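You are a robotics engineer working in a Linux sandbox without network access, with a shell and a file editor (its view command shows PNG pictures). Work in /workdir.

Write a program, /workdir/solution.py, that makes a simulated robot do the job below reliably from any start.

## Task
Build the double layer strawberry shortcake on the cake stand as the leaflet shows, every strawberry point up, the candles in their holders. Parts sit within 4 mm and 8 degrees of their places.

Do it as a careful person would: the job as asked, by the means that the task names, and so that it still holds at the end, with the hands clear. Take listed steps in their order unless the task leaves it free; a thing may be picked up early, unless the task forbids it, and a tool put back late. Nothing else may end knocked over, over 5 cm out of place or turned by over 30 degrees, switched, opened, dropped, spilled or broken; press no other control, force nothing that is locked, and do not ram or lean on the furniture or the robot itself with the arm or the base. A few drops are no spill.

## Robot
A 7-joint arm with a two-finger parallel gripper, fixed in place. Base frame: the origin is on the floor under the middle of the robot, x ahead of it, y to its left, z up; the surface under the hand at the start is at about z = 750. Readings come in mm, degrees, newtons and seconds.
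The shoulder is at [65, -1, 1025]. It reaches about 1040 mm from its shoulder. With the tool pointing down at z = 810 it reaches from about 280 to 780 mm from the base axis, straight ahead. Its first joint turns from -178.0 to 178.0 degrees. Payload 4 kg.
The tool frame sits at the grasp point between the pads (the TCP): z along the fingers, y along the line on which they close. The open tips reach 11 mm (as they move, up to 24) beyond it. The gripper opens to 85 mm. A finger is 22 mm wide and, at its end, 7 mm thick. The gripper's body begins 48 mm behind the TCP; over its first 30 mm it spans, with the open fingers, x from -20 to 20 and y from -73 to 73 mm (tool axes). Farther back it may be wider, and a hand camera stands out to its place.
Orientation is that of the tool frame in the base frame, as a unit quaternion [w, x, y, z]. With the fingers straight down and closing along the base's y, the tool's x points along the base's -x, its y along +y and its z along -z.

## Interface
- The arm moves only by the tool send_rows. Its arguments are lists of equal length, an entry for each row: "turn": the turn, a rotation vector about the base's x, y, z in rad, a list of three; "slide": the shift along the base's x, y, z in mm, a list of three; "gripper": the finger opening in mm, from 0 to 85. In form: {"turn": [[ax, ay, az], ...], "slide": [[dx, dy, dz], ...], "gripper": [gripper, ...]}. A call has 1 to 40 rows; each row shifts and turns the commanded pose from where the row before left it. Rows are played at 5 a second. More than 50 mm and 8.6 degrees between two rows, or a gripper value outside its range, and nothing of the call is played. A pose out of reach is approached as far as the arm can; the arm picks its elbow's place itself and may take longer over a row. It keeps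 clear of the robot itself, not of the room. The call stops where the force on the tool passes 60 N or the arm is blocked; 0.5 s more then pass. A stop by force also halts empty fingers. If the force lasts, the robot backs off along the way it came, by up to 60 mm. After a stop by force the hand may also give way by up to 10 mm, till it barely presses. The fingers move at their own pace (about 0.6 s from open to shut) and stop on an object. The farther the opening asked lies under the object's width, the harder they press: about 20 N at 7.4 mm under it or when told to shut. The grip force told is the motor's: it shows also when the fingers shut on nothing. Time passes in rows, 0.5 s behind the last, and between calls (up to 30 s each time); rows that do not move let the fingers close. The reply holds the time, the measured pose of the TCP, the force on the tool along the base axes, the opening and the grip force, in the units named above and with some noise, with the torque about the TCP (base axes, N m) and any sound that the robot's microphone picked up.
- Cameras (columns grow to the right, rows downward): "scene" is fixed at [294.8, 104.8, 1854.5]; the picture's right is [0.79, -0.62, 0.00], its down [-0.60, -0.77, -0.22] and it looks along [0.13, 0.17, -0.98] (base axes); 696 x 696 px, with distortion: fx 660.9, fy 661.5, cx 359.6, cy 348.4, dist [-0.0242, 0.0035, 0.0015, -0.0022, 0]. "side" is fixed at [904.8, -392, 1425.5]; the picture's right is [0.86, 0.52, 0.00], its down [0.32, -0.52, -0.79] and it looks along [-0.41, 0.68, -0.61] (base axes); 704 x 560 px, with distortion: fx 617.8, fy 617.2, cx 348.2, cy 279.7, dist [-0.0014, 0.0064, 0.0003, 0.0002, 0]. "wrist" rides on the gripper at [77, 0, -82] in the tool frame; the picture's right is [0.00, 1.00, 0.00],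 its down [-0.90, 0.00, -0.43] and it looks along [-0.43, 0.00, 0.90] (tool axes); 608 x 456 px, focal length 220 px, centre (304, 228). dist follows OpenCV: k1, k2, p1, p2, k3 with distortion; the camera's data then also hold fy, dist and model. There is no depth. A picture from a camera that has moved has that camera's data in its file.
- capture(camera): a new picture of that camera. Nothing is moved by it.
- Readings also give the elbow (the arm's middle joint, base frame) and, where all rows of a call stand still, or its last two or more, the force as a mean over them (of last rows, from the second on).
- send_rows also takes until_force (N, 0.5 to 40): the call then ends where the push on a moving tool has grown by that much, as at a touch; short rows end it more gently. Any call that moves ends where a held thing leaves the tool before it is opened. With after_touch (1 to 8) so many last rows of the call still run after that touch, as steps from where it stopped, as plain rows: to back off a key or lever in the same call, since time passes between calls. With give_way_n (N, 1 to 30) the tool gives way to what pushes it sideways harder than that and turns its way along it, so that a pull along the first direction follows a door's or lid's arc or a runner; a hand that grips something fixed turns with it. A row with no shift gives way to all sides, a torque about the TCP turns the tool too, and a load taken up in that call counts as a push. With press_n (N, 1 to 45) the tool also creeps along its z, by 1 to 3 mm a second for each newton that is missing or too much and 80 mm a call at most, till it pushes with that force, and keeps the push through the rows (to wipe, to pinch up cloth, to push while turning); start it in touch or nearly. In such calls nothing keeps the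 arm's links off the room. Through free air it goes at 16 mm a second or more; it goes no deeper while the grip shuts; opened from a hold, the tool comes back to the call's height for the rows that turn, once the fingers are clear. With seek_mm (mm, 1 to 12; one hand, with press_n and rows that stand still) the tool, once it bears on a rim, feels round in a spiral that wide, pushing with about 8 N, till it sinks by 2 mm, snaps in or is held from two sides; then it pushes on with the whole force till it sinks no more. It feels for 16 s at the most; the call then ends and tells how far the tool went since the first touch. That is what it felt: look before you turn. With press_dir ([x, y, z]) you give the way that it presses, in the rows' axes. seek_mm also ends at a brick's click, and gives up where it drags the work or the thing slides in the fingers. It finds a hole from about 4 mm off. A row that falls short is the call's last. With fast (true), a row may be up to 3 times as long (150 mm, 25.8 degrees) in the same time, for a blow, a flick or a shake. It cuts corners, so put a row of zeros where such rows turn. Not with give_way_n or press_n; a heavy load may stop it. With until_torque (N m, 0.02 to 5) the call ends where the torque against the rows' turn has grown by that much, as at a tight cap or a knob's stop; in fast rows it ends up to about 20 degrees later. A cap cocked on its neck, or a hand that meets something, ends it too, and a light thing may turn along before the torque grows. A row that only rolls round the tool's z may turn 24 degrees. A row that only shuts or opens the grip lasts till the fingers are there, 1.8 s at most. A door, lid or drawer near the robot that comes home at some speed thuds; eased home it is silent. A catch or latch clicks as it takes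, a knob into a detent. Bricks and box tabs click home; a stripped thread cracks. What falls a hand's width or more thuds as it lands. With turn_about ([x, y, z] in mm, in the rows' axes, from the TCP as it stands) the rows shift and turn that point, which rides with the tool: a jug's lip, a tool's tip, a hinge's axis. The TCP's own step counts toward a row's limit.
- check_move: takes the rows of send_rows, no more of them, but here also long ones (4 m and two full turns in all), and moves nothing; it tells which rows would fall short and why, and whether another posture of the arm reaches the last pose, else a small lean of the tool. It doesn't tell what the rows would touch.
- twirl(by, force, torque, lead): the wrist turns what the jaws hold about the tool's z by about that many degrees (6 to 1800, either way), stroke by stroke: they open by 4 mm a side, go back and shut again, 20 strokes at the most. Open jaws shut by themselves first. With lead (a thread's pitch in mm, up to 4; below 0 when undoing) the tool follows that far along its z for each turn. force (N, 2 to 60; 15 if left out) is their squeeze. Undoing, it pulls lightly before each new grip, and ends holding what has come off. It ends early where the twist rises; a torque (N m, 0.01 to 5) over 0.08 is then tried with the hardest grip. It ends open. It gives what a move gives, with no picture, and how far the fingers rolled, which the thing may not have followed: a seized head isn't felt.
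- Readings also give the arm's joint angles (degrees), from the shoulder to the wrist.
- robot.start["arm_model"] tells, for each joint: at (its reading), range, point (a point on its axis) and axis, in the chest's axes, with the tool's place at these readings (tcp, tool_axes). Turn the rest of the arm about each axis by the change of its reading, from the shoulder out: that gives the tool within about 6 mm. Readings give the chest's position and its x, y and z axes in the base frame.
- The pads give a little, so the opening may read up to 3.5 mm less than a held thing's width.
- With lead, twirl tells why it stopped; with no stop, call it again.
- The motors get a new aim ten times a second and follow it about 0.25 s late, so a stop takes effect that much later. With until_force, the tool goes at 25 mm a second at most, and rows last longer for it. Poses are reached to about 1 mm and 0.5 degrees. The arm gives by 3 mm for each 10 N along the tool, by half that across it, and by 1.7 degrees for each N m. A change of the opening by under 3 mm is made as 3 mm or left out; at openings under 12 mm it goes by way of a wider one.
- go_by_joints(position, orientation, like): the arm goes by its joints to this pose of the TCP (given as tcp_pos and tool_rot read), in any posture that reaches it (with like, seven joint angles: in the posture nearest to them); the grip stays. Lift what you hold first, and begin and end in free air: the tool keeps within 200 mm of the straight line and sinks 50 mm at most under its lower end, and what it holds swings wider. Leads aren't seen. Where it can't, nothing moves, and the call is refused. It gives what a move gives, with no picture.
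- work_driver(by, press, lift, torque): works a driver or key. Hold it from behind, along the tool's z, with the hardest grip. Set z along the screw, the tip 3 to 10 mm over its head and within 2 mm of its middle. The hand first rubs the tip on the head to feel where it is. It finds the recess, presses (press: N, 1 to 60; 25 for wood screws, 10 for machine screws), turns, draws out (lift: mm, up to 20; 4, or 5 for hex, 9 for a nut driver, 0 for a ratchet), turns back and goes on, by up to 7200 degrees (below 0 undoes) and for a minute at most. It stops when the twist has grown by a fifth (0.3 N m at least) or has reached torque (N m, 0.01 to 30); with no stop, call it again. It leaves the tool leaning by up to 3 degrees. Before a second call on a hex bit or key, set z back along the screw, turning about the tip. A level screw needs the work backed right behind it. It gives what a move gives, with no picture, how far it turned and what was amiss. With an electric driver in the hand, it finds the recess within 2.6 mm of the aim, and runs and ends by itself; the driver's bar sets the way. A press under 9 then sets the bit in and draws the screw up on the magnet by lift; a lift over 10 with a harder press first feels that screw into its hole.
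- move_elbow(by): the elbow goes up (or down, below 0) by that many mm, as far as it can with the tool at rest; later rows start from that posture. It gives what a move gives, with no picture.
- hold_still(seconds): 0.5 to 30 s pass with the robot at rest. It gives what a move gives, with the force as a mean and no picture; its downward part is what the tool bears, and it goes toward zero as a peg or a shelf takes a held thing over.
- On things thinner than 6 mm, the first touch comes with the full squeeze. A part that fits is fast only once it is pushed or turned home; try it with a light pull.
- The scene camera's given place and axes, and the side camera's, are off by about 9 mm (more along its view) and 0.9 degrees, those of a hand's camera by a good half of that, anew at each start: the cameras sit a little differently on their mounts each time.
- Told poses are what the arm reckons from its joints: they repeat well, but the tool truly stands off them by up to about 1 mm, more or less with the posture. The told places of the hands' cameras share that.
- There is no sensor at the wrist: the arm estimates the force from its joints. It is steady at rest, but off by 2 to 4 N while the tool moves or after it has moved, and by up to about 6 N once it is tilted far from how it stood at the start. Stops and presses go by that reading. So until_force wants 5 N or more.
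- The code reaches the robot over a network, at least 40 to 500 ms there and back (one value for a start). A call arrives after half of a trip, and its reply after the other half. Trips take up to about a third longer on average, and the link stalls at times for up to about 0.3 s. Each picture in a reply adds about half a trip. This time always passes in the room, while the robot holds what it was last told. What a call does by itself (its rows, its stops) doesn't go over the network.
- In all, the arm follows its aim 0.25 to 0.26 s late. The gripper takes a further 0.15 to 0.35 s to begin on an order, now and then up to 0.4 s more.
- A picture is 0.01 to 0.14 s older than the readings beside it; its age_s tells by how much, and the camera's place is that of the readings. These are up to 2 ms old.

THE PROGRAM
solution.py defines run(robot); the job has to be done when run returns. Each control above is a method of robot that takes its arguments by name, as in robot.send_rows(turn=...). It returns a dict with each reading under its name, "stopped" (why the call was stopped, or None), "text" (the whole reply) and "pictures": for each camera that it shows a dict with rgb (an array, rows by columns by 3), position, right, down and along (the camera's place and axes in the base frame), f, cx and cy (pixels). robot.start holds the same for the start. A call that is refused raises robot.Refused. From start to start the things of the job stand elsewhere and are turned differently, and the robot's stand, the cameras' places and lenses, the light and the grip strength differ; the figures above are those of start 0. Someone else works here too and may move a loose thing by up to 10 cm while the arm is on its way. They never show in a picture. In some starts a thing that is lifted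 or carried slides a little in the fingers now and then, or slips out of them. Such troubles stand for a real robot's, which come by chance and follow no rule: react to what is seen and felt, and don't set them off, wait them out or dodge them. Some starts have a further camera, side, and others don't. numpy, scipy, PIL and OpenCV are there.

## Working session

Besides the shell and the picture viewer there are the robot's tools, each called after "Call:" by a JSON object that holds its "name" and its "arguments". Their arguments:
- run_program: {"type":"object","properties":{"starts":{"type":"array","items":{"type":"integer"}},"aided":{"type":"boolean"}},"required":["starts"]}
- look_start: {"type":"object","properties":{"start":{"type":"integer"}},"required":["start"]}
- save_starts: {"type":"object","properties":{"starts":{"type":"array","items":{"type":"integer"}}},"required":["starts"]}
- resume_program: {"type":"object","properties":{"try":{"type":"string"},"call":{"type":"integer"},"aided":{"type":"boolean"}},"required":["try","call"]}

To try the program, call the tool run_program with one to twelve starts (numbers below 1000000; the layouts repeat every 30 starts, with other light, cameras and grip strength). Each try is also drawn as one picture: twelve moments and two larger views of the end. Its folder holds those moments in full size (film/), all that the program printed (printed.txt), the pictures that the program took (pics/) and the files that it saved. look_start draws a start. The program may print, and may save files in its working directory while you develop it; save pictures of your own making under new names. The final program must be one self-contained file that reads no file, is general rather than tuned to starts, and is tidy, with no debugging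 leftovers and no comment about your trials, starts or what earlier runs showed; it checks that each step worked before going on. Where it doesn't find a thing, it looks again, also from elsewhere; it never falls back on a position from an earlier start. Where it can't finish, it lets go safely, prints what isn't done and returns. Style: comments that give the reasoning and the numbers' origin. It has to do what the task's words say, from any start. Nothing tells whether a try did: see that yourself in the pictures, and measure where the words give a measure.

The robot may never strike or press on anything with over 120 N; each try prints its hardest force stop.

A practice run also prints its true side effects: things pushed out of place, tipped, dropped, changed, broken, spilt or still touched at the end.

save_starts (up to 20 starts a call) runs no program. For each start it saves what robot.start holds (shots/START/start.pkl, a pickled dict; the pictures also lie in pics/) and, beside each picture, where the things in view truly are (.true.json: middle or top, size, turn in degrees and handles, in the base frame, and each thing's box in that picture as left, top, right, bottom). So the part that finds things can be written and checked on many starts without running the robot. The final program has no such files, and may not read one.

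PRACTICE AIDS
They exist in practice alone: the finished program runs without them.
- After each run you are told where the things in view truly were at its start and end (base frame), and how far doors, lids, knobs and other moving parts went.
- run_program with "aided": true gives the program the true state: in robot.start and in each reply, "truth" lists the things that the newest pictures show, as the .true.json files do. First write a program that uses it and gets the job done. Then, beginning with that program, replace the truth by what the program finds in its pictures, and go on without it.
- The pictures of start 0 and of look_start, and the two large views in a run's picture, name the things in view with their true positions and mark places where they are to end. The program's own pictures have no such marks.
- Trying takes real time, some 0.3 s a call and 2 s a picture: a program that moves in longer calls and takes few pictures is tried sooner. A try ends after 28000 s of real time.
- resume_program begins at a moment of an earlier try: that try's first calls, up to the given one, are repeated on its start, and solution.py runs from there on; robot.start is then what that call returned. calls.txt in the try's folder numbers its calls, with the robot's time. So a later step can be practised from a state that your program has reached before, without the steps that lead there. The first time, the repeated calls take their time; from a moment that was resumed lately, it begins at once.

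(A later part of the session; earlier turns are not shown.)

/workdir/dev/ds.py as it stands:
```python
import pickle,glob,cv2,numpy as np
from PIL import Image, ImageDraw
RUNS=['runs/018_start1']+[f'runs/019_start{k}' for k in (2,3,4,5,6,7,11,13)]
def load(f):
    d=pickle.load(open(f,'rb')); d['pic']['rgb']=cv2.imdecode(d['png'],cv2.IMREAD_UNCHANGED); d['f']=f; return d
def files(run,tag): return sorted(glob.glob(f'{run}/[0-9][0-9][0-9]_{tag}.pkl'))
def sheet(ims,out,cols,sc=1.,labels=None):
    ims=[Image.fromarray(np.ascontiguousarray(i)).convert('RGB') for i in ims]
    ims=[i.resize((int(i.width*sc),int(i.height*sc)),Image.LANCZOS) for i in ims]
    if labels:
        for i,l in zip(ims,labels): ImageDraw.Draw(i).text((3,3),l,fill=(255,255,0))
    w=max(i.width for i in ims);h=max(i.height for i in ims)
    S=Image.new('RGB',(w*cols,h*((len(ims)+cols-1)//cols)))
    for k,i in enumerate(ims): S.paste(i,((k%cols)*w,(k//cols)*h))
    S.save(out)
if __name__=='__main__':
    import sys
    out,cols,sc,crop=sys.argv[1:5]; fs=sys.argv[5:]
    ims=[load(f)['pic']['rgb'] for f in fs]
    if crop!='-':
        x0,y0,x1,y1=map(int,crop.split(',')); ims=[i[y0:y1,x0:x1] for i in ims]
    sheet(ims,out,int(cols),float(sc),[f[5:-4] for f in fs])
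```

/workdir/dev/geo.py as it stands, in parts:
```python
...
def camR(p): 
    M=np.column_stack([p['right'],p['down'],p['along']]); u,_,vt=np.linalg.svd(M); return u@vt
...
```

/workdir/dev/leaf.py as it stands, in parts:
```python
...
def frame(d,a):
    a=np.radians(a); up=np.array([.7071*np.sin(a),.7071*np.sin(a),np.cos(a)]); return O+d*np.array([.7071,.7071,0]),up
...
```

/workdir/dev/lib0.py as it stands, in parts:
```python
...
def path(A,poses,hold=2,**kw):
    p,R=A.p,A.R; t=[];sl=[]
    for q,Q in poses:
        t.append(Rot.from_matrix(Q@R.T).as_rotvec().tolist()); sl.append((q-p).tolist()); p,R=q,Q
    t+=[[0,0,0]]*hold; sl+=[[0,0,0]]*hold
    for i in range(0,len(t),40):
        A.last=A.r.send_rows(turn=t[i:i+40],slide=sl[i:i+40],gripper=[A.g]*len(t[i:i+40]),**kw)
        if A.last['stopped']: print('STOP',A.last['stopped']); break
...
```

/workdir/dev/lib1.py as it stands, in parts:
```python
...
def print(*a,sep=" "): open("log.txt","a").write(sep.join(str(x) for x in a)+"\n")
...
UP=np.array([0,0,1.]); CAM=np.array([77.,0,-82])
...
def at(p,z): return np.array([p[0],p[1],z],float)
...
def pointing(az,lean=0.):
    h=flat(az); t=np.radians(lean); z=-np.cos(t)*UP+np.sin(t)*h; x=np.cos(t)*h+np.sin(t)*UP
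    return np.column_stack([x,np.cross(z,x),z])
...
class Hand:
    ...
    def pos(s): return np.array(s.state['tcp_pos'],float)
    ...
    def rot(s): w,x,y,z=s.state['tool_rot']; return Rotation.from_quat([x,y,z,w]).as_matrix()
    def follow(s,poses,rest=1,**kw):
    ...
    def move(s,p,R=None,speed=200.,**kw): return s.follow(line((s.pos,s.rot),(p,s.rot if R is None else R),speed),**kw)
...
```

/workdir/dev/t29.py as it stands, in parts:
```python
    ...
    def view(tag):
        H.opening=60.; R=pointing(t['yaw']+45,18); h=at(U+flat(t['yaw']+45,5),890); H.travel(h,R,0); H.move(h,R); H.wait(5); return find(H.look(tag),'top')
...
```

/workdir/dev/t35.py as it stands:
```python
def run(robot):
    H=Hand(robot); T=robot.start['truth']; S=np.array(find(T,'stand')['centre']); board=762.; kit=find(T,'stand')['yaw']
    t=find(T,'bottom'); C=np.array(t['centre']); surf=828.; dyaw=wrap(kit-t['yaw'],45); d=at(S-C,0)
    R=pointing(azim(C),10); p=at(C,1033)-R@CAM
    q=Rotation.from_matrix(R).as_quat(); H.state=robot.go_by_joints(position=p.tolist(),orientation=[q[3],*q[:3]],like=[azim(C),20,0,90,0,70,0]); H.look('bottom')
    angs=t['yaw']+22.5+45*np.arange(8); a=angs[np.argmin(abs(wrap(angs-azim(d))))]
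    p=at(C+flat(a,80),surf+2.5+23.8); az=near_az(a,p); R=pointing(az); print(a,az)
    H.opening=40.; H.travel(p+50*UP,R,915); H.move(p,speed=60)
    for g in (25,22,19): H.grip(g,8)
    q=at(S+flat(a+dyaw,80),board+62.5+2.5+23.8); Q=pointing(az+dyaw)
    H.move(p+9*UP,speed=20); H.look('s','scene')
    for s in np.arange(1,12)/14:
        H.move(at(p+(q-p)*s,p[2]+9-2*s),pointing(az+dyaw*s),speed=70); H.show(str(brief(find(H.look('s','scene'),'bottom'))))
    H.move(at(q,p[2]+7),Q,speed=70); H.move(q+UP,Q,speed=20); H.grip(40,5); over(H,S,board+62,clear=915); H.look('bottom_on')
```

Call:
{"name": "run_program", "arguments": {"starts": [2], "aided": true}}

```text
start 2: the program ran to its end; ended at 55 s after 36 calls; force stops 0; side effects: none; picture: runs/035_start2/film.png
truly, at the start (base frame, mm): cake stand middle [532.0, 380.0, 777.0], turned -44.0 degrees; bottom sponge layer middle [346.0, 597.0, 825.0], turned -34.0 degrees; top sponge layer middle [753.0, 198.0, 816.0], turned -34.0 degrees; hulled strawberry middle [282.0, 361.0, 777.0], turned -44.0 degrees; hulled strawberry middle [303.0, 433.0, 777.0], turned 3.0 degrees; hulled strawberry middle [228.0, 408.0, 777.0], turned 50.0 degrees; hulled strawberry middle [251.0, 483.0, 777.0], turned 97.0 degrees; hulled strawberry middle [180.0, 462.0, 777.0], turned 144.0 degrees; hulled strawberry middle [195.0, 529.0, 777.0], turned -169.0 degrees; hulled strawberry middle [131.0, 515.0, 777.0], turned -122.0 degrees; hulled strawberry middle [517.0, 129.0, 777.0], turned -75.0 degrees; hulled strawberry middle [587.0, 148.0, 777.0], turned -28.0 degrees; hulled strawberry middle [572.0, 82.0, 777.0], turned 19.0 degrees; hulled strawberry middle [637.0, 97.0, 777.0], turned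 66.0 degrees; hulled strawberry middle [621.0, 30.0, 777.0], turned 113.0 degrees; hulled strawberry middle [693.0, 51.0, 777.0], turned 160.0 degrees
truly, at the end (base frame, mm): cake stand middle [532.0, 380.0, 777.0], turned -44.0 degrees; bottom sponge layer middle [531.0, 380.0, 821.0], turned -44.0 degrees; top sponge layer middle [753.0, 198.0, 816.0], turned -34.0 degrees; hulled strawberry middle [282.0, 361.0, 777.0], turned -44.0 degrees; hulled strawberry middle [303.0, 433.0, 777.0], turned 3.0 degrees; hulled strawberry middle [228.0, 408.0, 777.0], turned 50.0 degrees; hulled strawberry middle [251.0, 483.0, 777.0], turned 97.0 degrees; hulled strawberry middle [180.0, 462.0, 777.0], turned 144.0 degrees; hulled strawberry middle [196.0, 529.0, 777.0], turned -169.0 degrees; hulled strawberry middle [131.0, 515.0, 777.0], turned -122.0 degrees; hulled strawberry middle [517.0, 129.0, 777.0], turned -75.0 degrees; hulled strawberry middle [587.0, 148.0, 777.0], turned -28.0 degrees; hulled strawberry middle [572.0, 82.0, 777.0], turned 19.0 degrees; hulled strawberry middle [637.0, 97.0, 777.0], turned 66.0 degrees; hulled strawberry middle [621.0, 30.0, 777.0], turned 113.0 degrees; hulled strawberry middle [693.0, 51.0, 777.0], turned 160.0 degrees
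```

```bash
cd /workdir; cat runs/035_start2/log.txt; cat > dev/tin2.py <<'E'
import sys; sys.path.insert(0,'dev')
from ds import *; from geo import *
ims=[];lab=[]
for run in sys.argv[1:]:
  d0=load(files(run,'bottom')[0])
  for f in files(run,'s')+files(run,'bottom_on'):
    d=load(f); p=d['pic']
    B=np.array([t for t in d0['truth'] if 'bottom' in t['name']][0]['centre']); S=np.array([t for t in d0['truth'] if 'stand' in t['name']][0]['centre'])
    u=(S-B)[:2]; u=u/np.linalg.norm(u); v=np.array([-u[1],u[0]])
    g=np.arange(-110,200); h=np.arange(110,-110,-1); X,Y=np.meshgrid(g,h)
    P=np.dstack([B[0]+X*u[0]+Y*v[0],B[1]+X*u[1]+Y*v[1],np.full(X.shape,790.)])
    q=(P-p['position'])@camR(p); m=(q[...,:2]/q[...,2:]*p['f']+[p['cx']-.5,p['cy']-.5]).astype(np.float32)
    im=cv2.remap(p['rgb'],m[...,0],m[...,1],cv2.INTER_LINEAR); cv2.circle(im,(110,110),62,(0,255,0),1); ims.append(im); lab.append(f[5:])
sheet(ims,'view/a.png',4,1,lab)
E
python dev/tin2.py runs/035_start2
```

```text
303.5 123.49999999999997
([360.0, 581.0, 829.0], -35.0, 3) t26 [403.3, 514.8, 863.1] F [1.1, 0.9, -2.2] g 19.0 w 20.3 gf 8.3
([373.0, 566.0, 830.0], -36.0, 2) t28 [414.6, 498.5, 863.0] F [-0.1, -0.5, -4.2] g 19.0 w 20.3 gf 8.1
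([386.0, 551.0, 829.0], -36.0, 2) t29 [427.1, 482.4, 862.6] F [-0.6, -0.1, -2.3] g 19.0 w 20.3 gf 8.0
([399.0, 535.0, 829.0], -37.0, 2) t31 [440.0, 466.2, 862.9] F [0.4, 2.6, -2.3] g 19.0 w 20.3 gf 7.6
([412.0, 519.0, 829.0], -38.0, 2) t33 [452.4, 450.4, 862.7] F [0.1, -0.4, -2.5] g 19.0 w 20.3 gf 7.1
([426.0, 503.0, 829.0], -39.0, 2) t35 [465.1, 433.1, 862.6] F [1.0, -1.3, -0.3] g 19.0 w 20.3 gf 7.8
([439.0, 490.0, 829.0], -39.0, 2) t36 [476.9, 419.6, 861.8] F [-0.7, 0.9, -2.0] g 19.0 w 20.3 gf 7.4
([451.0, 473.0, 827.0], -39.0, 4) t38 [488.7, 403.2, 863.4] F [0.2, 1.9, 1.3] g 19.0 w 20.3 gf 8.1
([465.0, 456.0, 828.0], -40.0, 2) t40 [501.9, 385.4, 861.2] F [-2.3, 1.9, -1.0] g 19.0 w 20.3 gf 7.6
([478.0, 443.0, 829.0], -41.0, 2) t42 [514.2, 371.2, 862.3] F [1.1, 0.0, -2.7] g 19.0 w 20.3 gf 7.4
([492.0, 426.0, 829.0], -42.0, 1) t44 [526.5, 354.2, 861.7] F [-0.7, 1.1, -1.3] g 19.0 w 20.3 gf 7.8
```

View /workdir/view/a.png

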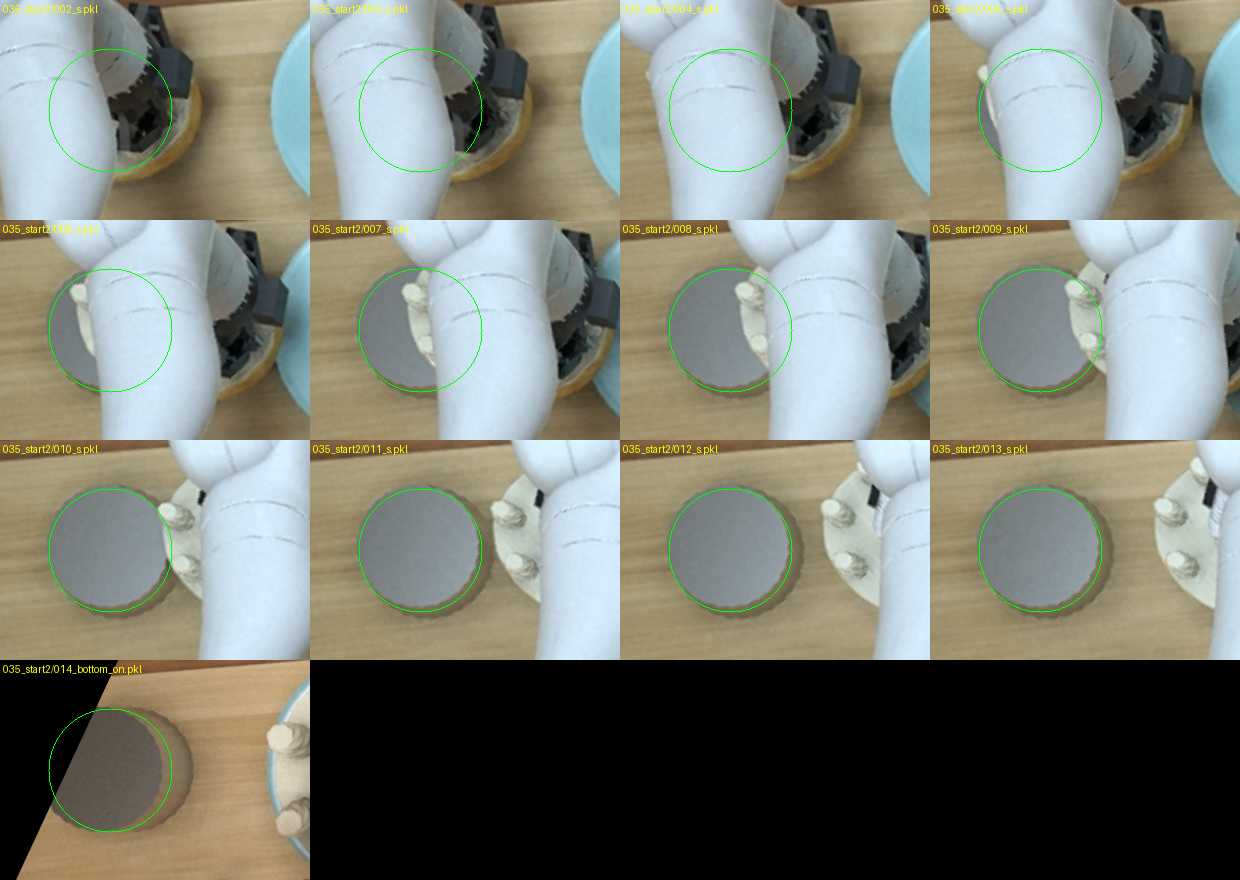

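```bash
cd /workdir; python - <<'E'
s=open('dev/t35.py').read()
a=s.index("    H.move(p+9*UP"); b=s.index("    H.move(at(q,p[2]+7),Q,speed=70)")
s=s[:a]+"""    H.move(p+9*UP,speed=20); n=60
    H.follow([(at(p+(q-p)*s,p[2]+9-2*s),pointing(az+dyaw*s)) for s in np.arange(1,n+1)/n])
"""+s[b:]
open('dev/t36.py','w').write(s)
E
cat dev/lib1.py dev/t36.py > solution.py
```

```text
(no output)
```

Call:
{"name": "run_program", "arguments": {"starts": [2,5,13,6], "aided": true}}

```text
start 2: the program ran to its end; ended at 48 s after 15 calls; force stops 0; side effects: none; picture: runs/036_start2/film.png
truly, at the start (base frame, mm): cake stand middle [532.0, 380.0, 777.0], turned -44.0 degrees; bottom sponge layer middle [346.0, 597.0, 825.0], turned -34.0 degrees; top sponge layer middle [753.0, 198.0, 816.0], turned -34.0 degrees; hulled strawberry middle [282.0, 361.0, 777.0], turned -44.0 degrees; hulled strawberry middle [303.0, 433.0, 777.0], turned 3.0 degrees; hulled strawberry middle [228.0, 408.0, 777.0], turned 50.0 degrees; hulled strawberry middle [251.0, 483.0, 777.0], turned 97.0 degrees; hulled strawberry middle [180.0, 462.0, 777.0], turned 144.0 degrees; hulled strawberry middle [195.0, 529.0, 777.0], turned -169.0 degrees; hulled strawberry middle [131.0, 515.0, 777.0], turned -122.0 degrees; hulled strawberry middle [517.0, 129.0, 777.0], turned -75.0 degrees; hulled strawberry middle [587.0, 148.0, 777.0], turned -28.0 degrees; hulled strawberry middle [572.0, 82.0, 777.0], turned 19.0 degrees; hulled strawberry middle [637.0, 97.0, 777.0], turned 66.0 degrees; hulled strawberry middle [621.0, 30.0, 777.0], turned 113.0 degrees; hulled strawberry middle [693.0, 51.0, 777.0], turned 160.0 degrees
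truly, at the end (base frame, mm): cake stand middle [532.0, 380.0, 777.0], turned -44.0 degrees; bottom sponge layer middle [530.0, 380.0, 821.0], turned -43.0 degrees; top sponge layer middle [753.0, 198.0, 816.0], turned -34.0 degrees; hulled strawberry middle [282.0, 361.0, 777.0], turned -44.0 degrees; hulled strawberry middle [303.0, 433.0, 777.0], turned 3.0 degrees; hulled strawberry middle [228.0, 408.0, 777.0], turned 50.0 degrees; hulled strawberry middle [251.0, 483.0, 777.0], turned 97.0 degrees; hulled strawberry middle [180.0, 462.0, 777.0], turned 144.0 degrees; hulled strawberry middle [196.0, 529.0, 777.0], turned -169.0 degrees; hulled strawberry middle [131.0, 515.0, 777.0], turned -122.0 degrees; hulled strawberry middle [517.0, 129.0, 777.0], turned -75.0 degrees; hulled strawberry middle [587.0, 148.0, 777.0], turned -28.0 degrees; hulled strawberry middle [572.0, 82.0, 777.0], turned 19.0 degrees; hulled strawberry middle [637.0, 97.0, 777.0], turned 66.0 degrees; hulled strawberry middle [621.0, 30.0, 777.0], turned 113.0 degrees; hulled strawberry middle [693.0, 51.0, 777.0], turned 160.0 degrees

start 5: the program ran to its end; ended at 48 s after 15 calls; force stops 0; side effects: none; picture: runs/036_start5/film.png
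truly, at the start (base frame, mm): cake stand middle [539.0, 379.0, 777.0], turned -45.0 degrees; bottom sponge layer middle [355.0, 598.0, 825.0], turned -35.0 degrees; top sponge layer middle [758.0, 195.0, 816.0], turned -35.0 degrees; hulled strawberry middle [289.0, 363.0, 777.0], turned -45.0 degrees; hulled strawberry middle [311.0, 435.0, 777.0], turned 2.0 degrees; hulled strawberry middle [236.0, 411.0, 777.0], turned 49.0 degrees; hulled strawberry middle [259.0, 485.0, 777.0], turned 96.0 degrees; hulled strawberry middle [188.0, 465.0, 777.0], turned 143.0 degrees; hulled strawberry middle [204.0, 532.0, 777.0], turned -170.0 degrees; hulled strawberry middle [139.0, 518.0, 777.0], turned -123.0 degrees; hulled strawberry middle [521.0, 128.0, 777.0], turned -76.0 degrees; hulled strawberry middle [591.0, 147.0, 777.0], turned -29.0 degrees; hulled strawberry middle [576.0, 81.0, 777.0], turned 18.0 degrees; hulled strawberry middle [641.0, 95.0, 777.0], turned 65.0 degrees; hulled strawberry middle [625.0, 28.0, 777.0], turned 112.0 degrees; hulled strawberry middle [696.0, 48.0, 777.0], turned 159.0 degrees
truly, at the end (base frame, mm): cake stand middle [539.0, 379.0, 777.0], turned -45.0 degrees; bottom sponge layer middle [533.0, 378.0, 822.0], turned -40.0 degrees; top sponge layer middle [758.0, 195.0, 816.0], turned -35.0 degrees; hulled strawberry middle [289.0, 363.0, 777.0], turned -45.0 degrees; hulled strawberry middle [311.0, 435.0, 777.0], turned 2.0 degrees; hulled strawberry middle [236.0, 411.0, 777.0], turned 49.0 degrees; hulled strawberry middle [259.0, 485.0, 777.0], turned 96.0 degrees; hulled strawberry middle [188.0, 465.0, 777.0], turned 143.0 degrees; hulled strawberry middle [204.0, 532.0, 777.0], turned -170.0 degrees; hulled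 strawberry middle [140.0, 518.0, 777.0], turned -123.0 degrees; hulled strawberry middle [521.0, 128.0, 777.0], turned -76.0 degrees; hulled strawberry middle [591.0, 147.0, 777.0], turned -29.0 degrees; hulled strawberry middle [576.0, 81.0, 777.0], turned 18.0 degrees; hulled strawberry middle [641.0, 95.0, 777.0], turned 65.0 degrees; hulled strawberry middle [625.0, 28.0, 777.0], turned 112.0 degrees; hulled strawberry middle [696.0, 48.0, 777.0], turned 159.0 degrees

start 13: the program ran to its end; ended at 50 s after 15 calls; force stops 0; side effects: none; picture: runs/036_start13/film.png
truly, at the start (base frame, mm): cake stand middle [547.0, 365.0, 777.0], turned -45.0 degrees; bottom sponge layer middle [363.0, 584.0, 825.0], turned -35.0 degrees; top sponge layer middle [767.0, 181.0, 816.0], turned -35.0 degrees; hulled strawberry middle [298.0, 349.0, 777.0], turned -45.0 degrees; hulled strawberry middle [319.0, 421.0, 777.0], turned 2.0 degrees; hulled strawberry middle [244.0, 397.0, 777.0], turned 49.0 degrees; hulled strawberry middle [268.0, 471.0, 777.0], turned 96.0 degrees; hulled strawberry middle [196.0, 451.0, 777.0], turned 143.0 degrees; hulled strawberry middle [212.0, 518.0, 777.0], turned -170.0 degrees; hulled strawberry middle [148.0, 504.0, 777.0], turned -123.0 degrees; hulled strawberry middle [530.0, 114.0, 777.0], turned -76.0 degrees; hulled strawberry middle [600.0, 133.0, 777.0], turned -29.0 degrees; hulled strawberry middle [585.0, 67.0, 777.0], turned 18.0 degrees; hulled strawberry middle [650.0, 81.0, 777.0], turned 65.0 degrees; hulled strawberry middle [633.0, 14.0, 777.0], turned 112.0 degrees; hulled strawberry middle [705.0, 34.0, 777.0], turned 159.0 degrees
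truly, at the end (base frame, mm): cake stand middle [547.0, 365.0, 777.0], turned -45.0 degrees; bottom sponge layer middle [543.0, 364.0, 821.0], turned -42.0 degrees; top sponge layer middle [767.0, 181.0, 816.0], turned -35.0 degrees; hulled strawberry middle [298.0, 349.0, 777.0], turned -45.0 degrees; hulled strawberry middle [319.0, 421.0, 777.0], turned 2.0 degrees; hulled strawberry middle [244.0, 397.0, 777.0], turned 49.0 degrees; hulled strawberry middle [268.0, 471.0, 777.0], turned 96.0 degrees; hulled strawberry middle [197.0, 451.0, 777.0], turned 143.0 degrees; hulled strawberry middle [213.0, 518.0, 777.0], turned -170.0 degrees; hulled strawberry middle [148.0, 504.0, 777.0], turned -123.0 degrees; hulled strawberry middle [530.0, 114.0, 777.0], turned -76.0 degrees; hulled strawberry middle [600.0, 133.0, 777.0], turned -29.0 degrees; hulled strawberry middle [585.0, 67.0, 777.0], turned 18.0 degrees; hulled strawberry middle [650.0, 81.0, 777.0], turned 65.0 degrees; hulled strawberry middle [633.0, 14.0, 777.0], turned 112.0 degrees; hulled strawberry middle [705.0, 34.0, 777.0], turned 159.0 degrees

start 6: the program ran to its end; ended at 48 s after 15 calls; force stops 0; side effects: none; picture: runs/036_start6/film.png
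truly, at the start (base frame, mm): cake stand middle [547.0, 365.0, 777.0], turned -45.0 degrees; bottom sponge layer middle [363.0, 584.0, 825.0], turned -35.0 degrees; top sponge layer middle [767.0, 181.0, 816.0], turned -35.0 degrees; hulled strawberry middle [298.0, 349.0, 777.0], turned -45.0 degrees; hulled strawberry middle [319.0, 421.0, 777.0], turned 2.0 degrees; hulled strawberry middle [244.0, 397.0, 777.0], turned 49.0 degrees; hulled strawberry middle [268.0, 471.0, 777.0], turned 96.0 degrees; hulled strawberry middle [196.0, 451.0, 777.0], turned 143.0 degrees; hulled strawberry middle [212.0, 518.0, 777.0], turned -170.0 degrees; hulled strawberry middle [148.0, 504.0, 777.0], turned -123.0 degrees; hulled strawberry middle [530.0, 114.0, 777.0], turned -76.0 degrees; hulled strawberry middle [600.0, 133.0, 777.0], turned -29.0 degrees; hulled strawberry middle [585.0, 67.0, 777.0], turned 18.0 degrees; hulled strawberry middle [650.0, 81.0, 777.0], turned 65.0 degrees; hulled strawberry middle [633.0, 14.0, 777.0], turned 112.0 degrees; hulled strawberry middle [705.0, 34.0, 777.0], turned 159.0 degrees
truly, at the end (base frame, mm): cake stand middle [547.0, 365.0, 777.0], turned -45.0 degrees; bottom sponge layer middle [544.0, 363.0, 821.0], turned -42.0 degrees; top sponge layer middle [767.0, 181.0, 816.0], turned -35.0 degrees; hulled strawberry middle [298.0, 349.0, 777.0], turned -45.0 degrees; hulled strawberry middle [319.0, 421.0, 777.0], turned 2.0 degrees; hulled strawberry middle [244.0, 397.0, 777.0], turned 49.0 degrees; hulled strawberry middle [268.0, 471.0, 777.0], turned 96.0 degrees; hulled strawberry middle [197.0, 451.0, 777.0], turned 143.0 degrees; hulled strawberry middle [213.0, 518.0, 777.0], turned -170.0 degrees; hulled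 strawberry middle [148.0, 504.0, 777.0], turned -123.0 degrees; hulled strawberry middle [530.0, 114.0, 777.0], turned -76.0 degrees; hulled strawberry middle [600.0, 133.0, 777.0], turned -29.0 degrees; hulled strawberry middle [585.0, 67.0, 777.0], turned 18.0 degrees; hulled strawberry middle [650.0, 81.0, 777.0], turned 65.0 degrees; hulled strawberry middle [633.0, 14.0, 777.0], turned 112.0 degrees; hulled strawberry middle [705.0, 34.0, 777.0], turned 159.0 degrees
```

```bash
cd /workdir; python dev/tin2.py runs/036_start*
```

```text
(no output)
```

View /workdir/view/a.png

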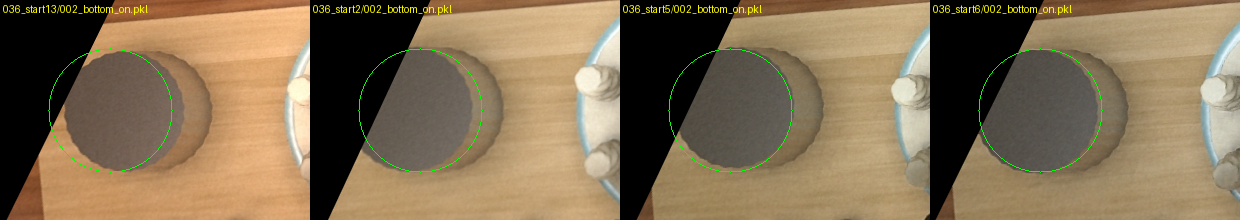

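```bash
cd /workdir; python dev/ds.py view/a.png 2 2.3 160,10,440,280 runs/019_start2/013_bottom_on.pkl runs/019_start7/013_bottom_on.pkl runs/019_start11/009_bottom.pkl runs/019_start7/053_top_on.pkl; python dev/ds.py view/b.png 3 1.5 150,130,450,400 runs/019_start2/0{78,79,80,81,82,83}_*.pkl; python - <<'E'
import pickle
for k in range(20):
    s=pickle.load(open(f'/workdir/shots/{k}/start.pkl','rb')); w=s['pictures']['wrist']; print(k,list(s['pictures']),w['rgb'].shape,w['f'],w['cx'],w['cy'],w.get('dist'),s['tcp_pos'],s['pictures']['scene']['position'].round(),s['pictures']['scene'].get('model'),s['pictures']['scene']['rgb'].shape)
E
```

```text
0 ['scene', 'wrist', 'side'] (456, 608, 3) 220.1 304.0 228.0 None [130.0, 441.0, 1044.7] [ 295.  105. 1854.] radial (696, 696, 3)
1 ['scene', 'wrist', 'side'] (456, 608, 3) 220.1 304.0 228.0 None [326.2, 401.9, 1010.8] [ 342.  -38. 1815.] radial (696, 696, 3)
2 ['scene', 'wrist', 'side'] (456, 608, 3) 220.1 304.0 228.0 None [471.3, 49.0, 1017.6] [ 411.  117. 1860.] radial (696, 696, 3)
3 ['scene', 'wrist', 'side'] (456, 608, 3) 220.1 304.0 228.0 None [288.0, 358.1, 1070.4] [ 477.  396. 1868.] radial (696, 696, 3)
4 ['scene', 'wrist', 'side'] (456, 608, 3) 220.1 304.0 228.0 None [453.0, 81.7, 1034.3] [ 505.   65. 1858.] radial (696, 696, 3)
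5 ['scene', 'wrist', 'side'] (456, 608, 3) 220.1 304.0 228.0 None [451.1, 85.7, 1083.8] [ 228.  316. 1844.] radial (696, 696, 3)
6 ['scene', 'wrist', 'side'] (456, 608, 3) 220.1 304.0 228.0 None [319.9, 330.6, 1022.8] [ 583.  457. 2212.] radial (696, 696, 3)
7 ['scene', 'wrist', 'side'] (456, 608, 3) 220.1 304.0 228.0 None [457.7, 43.2, 1029.3] [ 378.  194. 1872.] radial (696, 696, 3)
8 ['scene', 'wrist', 'side'] (456, 608, 3) 220.1 304.0 228.0 None [459.6, -21.4, 1063.0] [ 324.  237. 1864.] radial (696, 696, 3)
9 ['scene', 'wrist', 'side'] (456, 608, 3) 220.1 304.0 228.0 None [430.9, 159.9, 1095.6] [ 559.  241. 1876.] radial (696, 696, 3)
10 ['scene', 'wrist', 'side'] (456, 608, 3) 220.1 304.0 228.0 None [420.0, -2.9, 1106.3] [ 637.  -44. 1791.] radial (696, 696, 3)
11 ['scene', 'wrist', 'side'] (456, 608, 3) 220.1 304.0 228.0 None [193.5, 417.6, 1080.6] [ 472.  124. 1856.] radial (696, 696, 3)
12 ['scene', 'wrist', 'side'] (456, 608, 3) 220.1 304.0 228.0 None [458.5, 34.8, 1111.8] [ 162.  353. 1825.] radial (696, 696, 3)
13 ['scene', 'wrist', 'side'] (456, 608, 3) 220.1 304.0 228.0 None [381.4, 257.4, 1118.3] [ 604.  307. 1869.] radial (696, 696, 3)
14 ['scene', 'wrist', 'side'] (456, 608, 3) 220.1 304.0 228.0 None [409.1, 96.1, 1119.1] [ 207.  292. 1835.] radial (696, 696, 3)
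15 ['scene', 'wrist', 'side'] (456, 608, 3) 220.1 304.0 228.0 None [452.9, -79.4, 1061.4] [ 348.  160. 1871.] radial (696, 696, 3)
16 ['scene', 'wrist', 'side'] (456, 608, 3) 220.1 304.0 228.0 None [167.8, 435.0, 1080.5] [ 459.   -3. 1836.] radial (696, 696, 3)
17 ['scene', 'wrist', 'side'] (456, 608, 3) 220.1 304.0 228.0 None [463.8, 283.0, 1029.5] [ 368.   99. 1849.] radial (696, 696, 3)
18 ['scene', 'wrist', 'side'] (456, 608, 3) 220.1 304.0 228.0 None [465.6, 280.0, 1038.0] [  88.  147. 2170.] radial (696, 696, 3)
19 ['scene', 'wrist', 'side'] (456, 608, 3) 220.1 304.0 228.0 None [163.0, 430.1, 1072.7] [ 347.   93. 1842.] radial (696, 696, 3)
```

View /workdir/view/a.png

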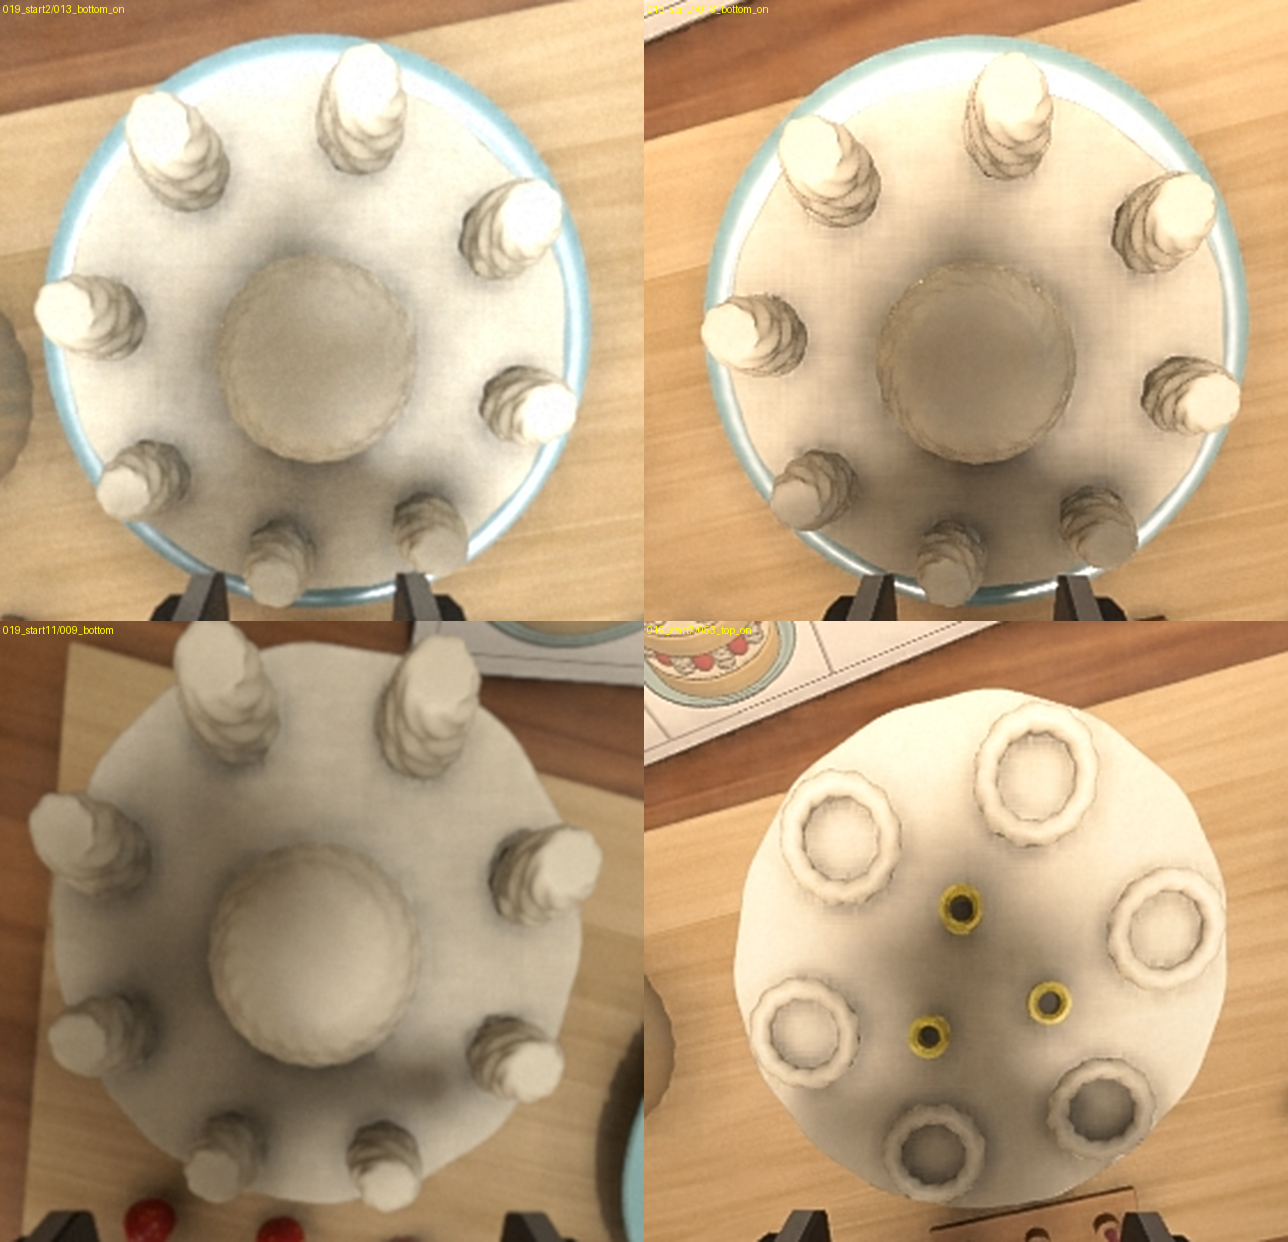

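View /workdir/view/b.png

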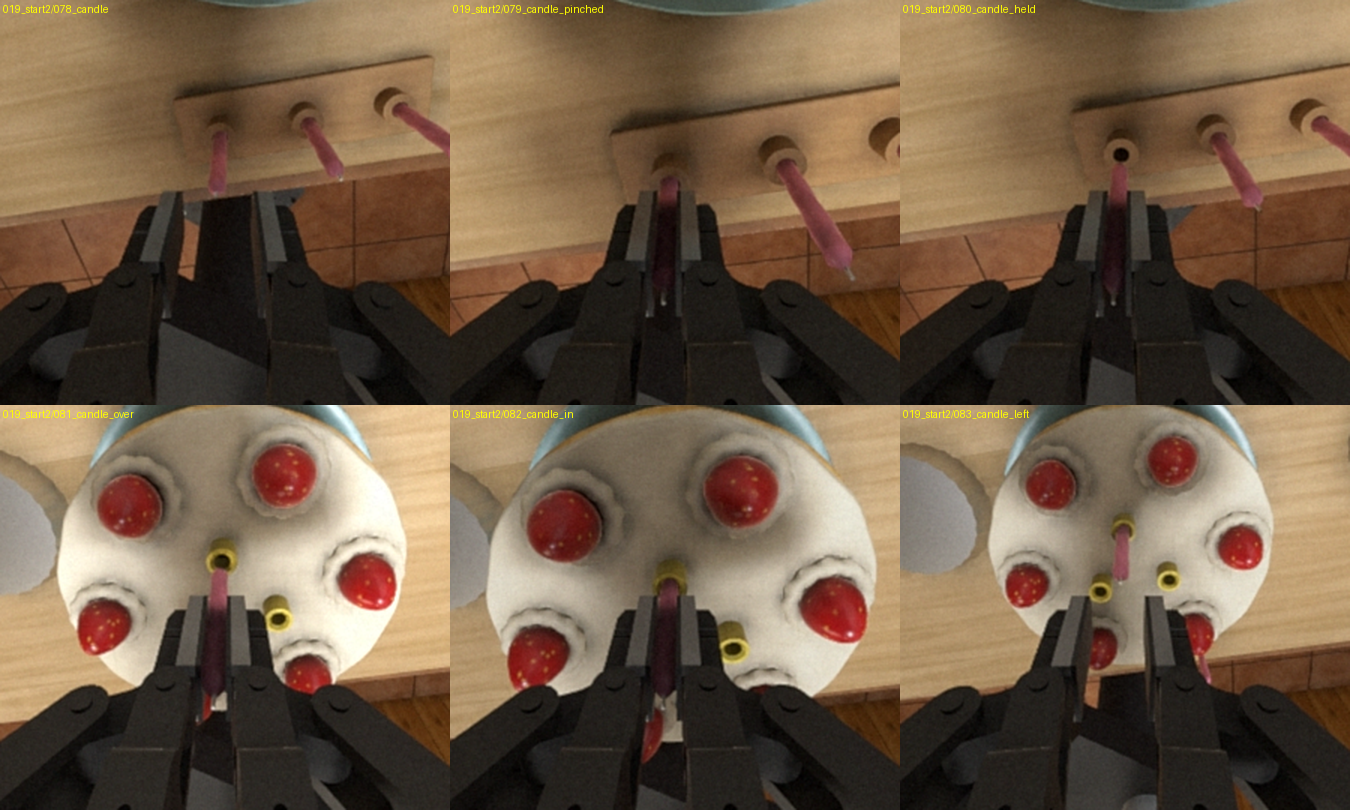

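```bash
mkdir -p /workdir/src && cd /workdir && cat > src/p1_geometry.py <<'E'
from collections import namedtuple

import cv2
import numpy as np
from scipy import ndimage
from scipy.optimize import least_squares
from scipy.spatial.transform import Rotation

# ---------------------------------------------------------------------------------------------
# Geometry. Lengths are in mm, angles in degrees, forces in N, all in the base frame.
# ---------------------------------------------------------------------------------------------

UP = np.array([0., 0., 1.])
Pose = namedtuple('Pose', 'pos rot')


def flat(azimuth, length=1.):
    """The level vector of this direction and length."""
    return length * np.array([np.cos(np.radians(azimuth)), np.sin(np.radians(azimuth)), 0.])


def azimuth_of(vector):
    return np.degrees(np.arctan2(vector[1], vector[0]))


def wrap(angle, period=360.):
    return (angle + period / 2) % period - period / 2


def at(point, z):
    """The point, moved to the height z."""
    return np.array([point[0], point[1], z], float)


def apart(a, b):
    """The distance of two points as seen from above."""
    return float(np.hypot(a[0] - b[0], a[1] - b[1]))


def spin(axis, angle):
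    return Rotation.from_rotvec(np.radians(angle) * np.asarray(axis, float)).as_matrix()


def standing(pos, yaw=0.):
    return Pose(np.array(pos, float), spin(UP, yaw))


def yaw_of(pose):
    return azimuth_of(pose.rot[:, 0])


def tilt_of(pose):
    return np.degrees(np.arccos(np.clip(pose.rot[2, 2], -1, 1)))


def placed(pose, points):
    """Points of a body's own frame, for the body at this pose."""
    return pose.pos + np.asarray(points, float) @ pose.rot.T


def chain(outer, inner):
    return Pose(placed(outer, inner.pos), outer.rot @ inner.rot)


def inverse(pose):
    return Pose(-pose.pos @ pose.rot, pose.rot.T)


def turned(pose, rot, pivot):
    return Pose(pivot + rot @ (pose.pos - pivot), rot @ pose.rot)


def shifted(pose, by):
    return Pose(pose.pos + by, pose.rot)


def varied(pose, change):
    """The pose, shifted by change[:3] and turned by change[3:] along and about its own axes."""
    return chain(pose, Pose(change[:3], spin(change[3:], 1.)))


E
cat > src/p3_vision.py <<'E'
class View:
    """A picture and its camera. `mount` corrects the told camera pose, in the camera's axes."""

    def __init__(self, picture, mount=np.zeros(6)):
        axes = np.column_stack([picture['right'], picture['down'], picture['along']])
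        self.told = Pose(np.array(picture['position'], float), Rotation.from_matrix(axes).as_matrix())
        self.camera = varied(self.told, mount)
        self.focal = np.array([picture['f'], picture.get('fy', picture['f'])])
        # The told centre counts from the corner of the first pixel, arrays from its middle.
        self.centre = np.array([picture['cx'], picture['cy']]) - .5
        self.rgb = cv2.GaussianBlur(picture['rgb'].astype(np.float32), (0, 0), .7)
        # Ratios of colours are differences of logarithms; the offset calms the grain in the dark.
        self.log = np.log(self.rgb + 10)

    def project(self, points, camera=None):
        camera = self.camera if camera is None else camera
        local = (points - camera.pos) @ camera.rot
        return local[..., :2] / np.maximum(local[..., 2:], 1.) * self.focal + self.centre

    def ray(self, pixel):
        return self.camera.rot @ np.append((pixel - self.centre) / self.focal, 1.)

    def on_level(self, pixel, z):
        ray = self.ray(pixel)
        return self.camera.pos + ray * (z - self.camera.pos[2]) / ray[2]

    def shows(self, pixels, margin=2):
        size = np.array(self.rgb.shape[1::-1])
        return np.all((pixels >= margin) & (pixels < size - 1 - margin), axis=-1)


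def sample(image, pixels):
    """The image's values at an array (rows, columns, 2) of pixels."""
    return cv2.remap(image, pixels.astype(np.float32), None, cv2.INTER_LINEAR, borderMode=cv2.BORDER_REPLICATE)


def outline(view, parts, pose):
    """Evenly spread points on the outlines of convex parts: in the body's frame, with the outward
    normals in the picture."""
    points, normals = [], []
    for cloud, keep in parts:
        pixels = view.project(placed(pose, cloud))
        corner = cv2.convexHull(pixels.astype(np.float32), returnPoints=False).ravel()
        corner = np.append(corner, corner[0])
        sides = np.diff(pixels[corner], axis=0)
        length = np.linalg.norm(sides, axis=1) + 1e-9
        ends = np.cumsum(length)
        along = np.linspace(0, ends[-1], int(np.clip(ends[-1] / 2.5, 16, 160)), endpoint=False)
        k = np.searchsorted(ends, along)
        rest = ((ends[k] - along) / length[k])[:, None]
        point = cloud[corner[k]] * rest + cloud[corner[k + 1]] * (1 - rest)
        normal = sides[k, ::-1] * [1, -1] / length[k, None]
        wanted = keep(point) if keep else slice(None)
        points.append(point[wanted])
        normals.append(normal[wanted])
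    return np.concatenate(points), np.concatenate(normals)


Edges = namedtuple('Edges', 'view points normals pixels weights')


def find_edges(view, image, parts, pose, reach):
    """The strongest step of the image within `reach` pixels across each point of the outline.
    In a one-channel image only a fall toward the outside counts."""
    points, normals = outline(view, parts, pose)
    pixels = view.project(placed(pose, points))
    offsets = np.arange(-reach - 1, reach + 1.01, .5)
    profile = sample(image, pixels[:, None] + normals[:, None] * offsets[:, None])
    step, offsets = profile[:, :-2] - profile[:, 2:], offsets[1:-1]
    step = np.linalg.norm(step, axis=2) if step.ndim == 3 else np.maximum(step, 0)
    best = offsets[np.argmax(step * np.exp(-.5 * (offsets / reach) ** 2), axis=1)]
    top = step.max(axis=1, keepdims=True)
    crest = np.maximum(step - .5 * top, 0) * (abs(offsets - best[:, None]) <= 1.5) + 1e-12 * (offsets == best[:, None])
    found = (crest * offsets).sum(axis=1) / crest.sum(axis=1)
    weights = np.minimum(top[:, 0] / (np.median(top) + 1e-6), 1.) * view.shows(pixels)
    return Edges(view, points, normals, pixels + normals * found[:, None], weights)


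def edge_gaps(edges, pose, camera=None):
    """How many pixels each found edge lies inside the body's outline."""
    return ((edges.view.project(placed(pose, edges.points), camera) - edges.pixels) * edges.normals).sum(axis=1)


def fit(views, shape, pose, free, reaches=(6, 3, 2)):
    """Moves a shape's outline onto the edges in the pictures. `free` lists the entries of `varied`
    that may change. Returns the pose and the share of the outline that then lies on an edge."""
    images = [shape.image(view) for view in views]
    basis = np.eye(6)[list(free)]
    for reach in reaches:
        found = [find_edges(view, image, shape.parts, pose, reach) for view, image in zip(views, images)]
        weights = np.concatenate([edges.weights for edges in found])

        def gaps(x):
            return np.concatenate([edge_gaps(edges, varied(pose, x @ basis)) for edges in found])

        # The faint pull toward no change keeps a freedom that the pictures do not show at rest.
        x = least_squares(lambda x: np.append(weights * gaps(x), .02 * x), np.zeros(len(basis)),
                          loss='cauchy', f_scale=reach / 4, max_nfev=15).x
        share = np.mean(weights * (abs(gaps(x)) < 1))
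        pose = varied(pose, x @ basis)
    return pose, share


def blobs(mask, least):
    """The pixels of each patch of the mask that has at least so many."""
    labels, _ = ndimage.label(ndimage.binary_fill_holes(mask))
    found = []
    for k, box in enumerate(ndimage.find_objects(labels)):
        rows, columns = np.nonzero(labels[box] == k + 1)
        if len(rows) >= least:
            found.append(np.column_stack([columns + box[1].start, rows + box[0].start]))
    return found


E
cat > dev/common.py <<'E'
import sys; sys.path.insert(0,'/workdir/dev')
from ds import *
import json,time
def use(*names):
    for n in names: exec(open(f'/workdir/src/{n}.py').read(),globals())
def tr(d,n): return [t for t in d['truth'] if n in t['name']]
np.set_printoptions(precision=2,suppress=True,linewidth=170)
E
cat > dev/col.py <<'E'
from common import *; import common
use('p1_geometry','p3_vision'); from common import *
ims=[]
for run,tag in [(RUNS[6],'survey'),(RUNS[8],'low_pre'),(RUNS[0],'candle_over'),(RUNS[5],'cal')]:
    v=View(load(files(run,tag)[-1])['pic']); L=v.log
    a=L[...,0]+L[...,2]-2*L[...,1]; b=L[...,0]-L[...,2]
    ims+=[v.rgb.astype(np.uint8),cv2.applyColorMap(np.clip((a+.5)*128,0,255).astype(np.uint8),cv2.COLORMAP_TURBO)[...,::-1],cv2.applyColorMap(np.clip((b+.5)*110,0,255).astype(np.uint8),cv2.COLORMAP_TURBO)[...,::-1]]
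sheet(ims,'view/a.png',3,.7)
E
python dev/col.py
```

```text
(no output)
```

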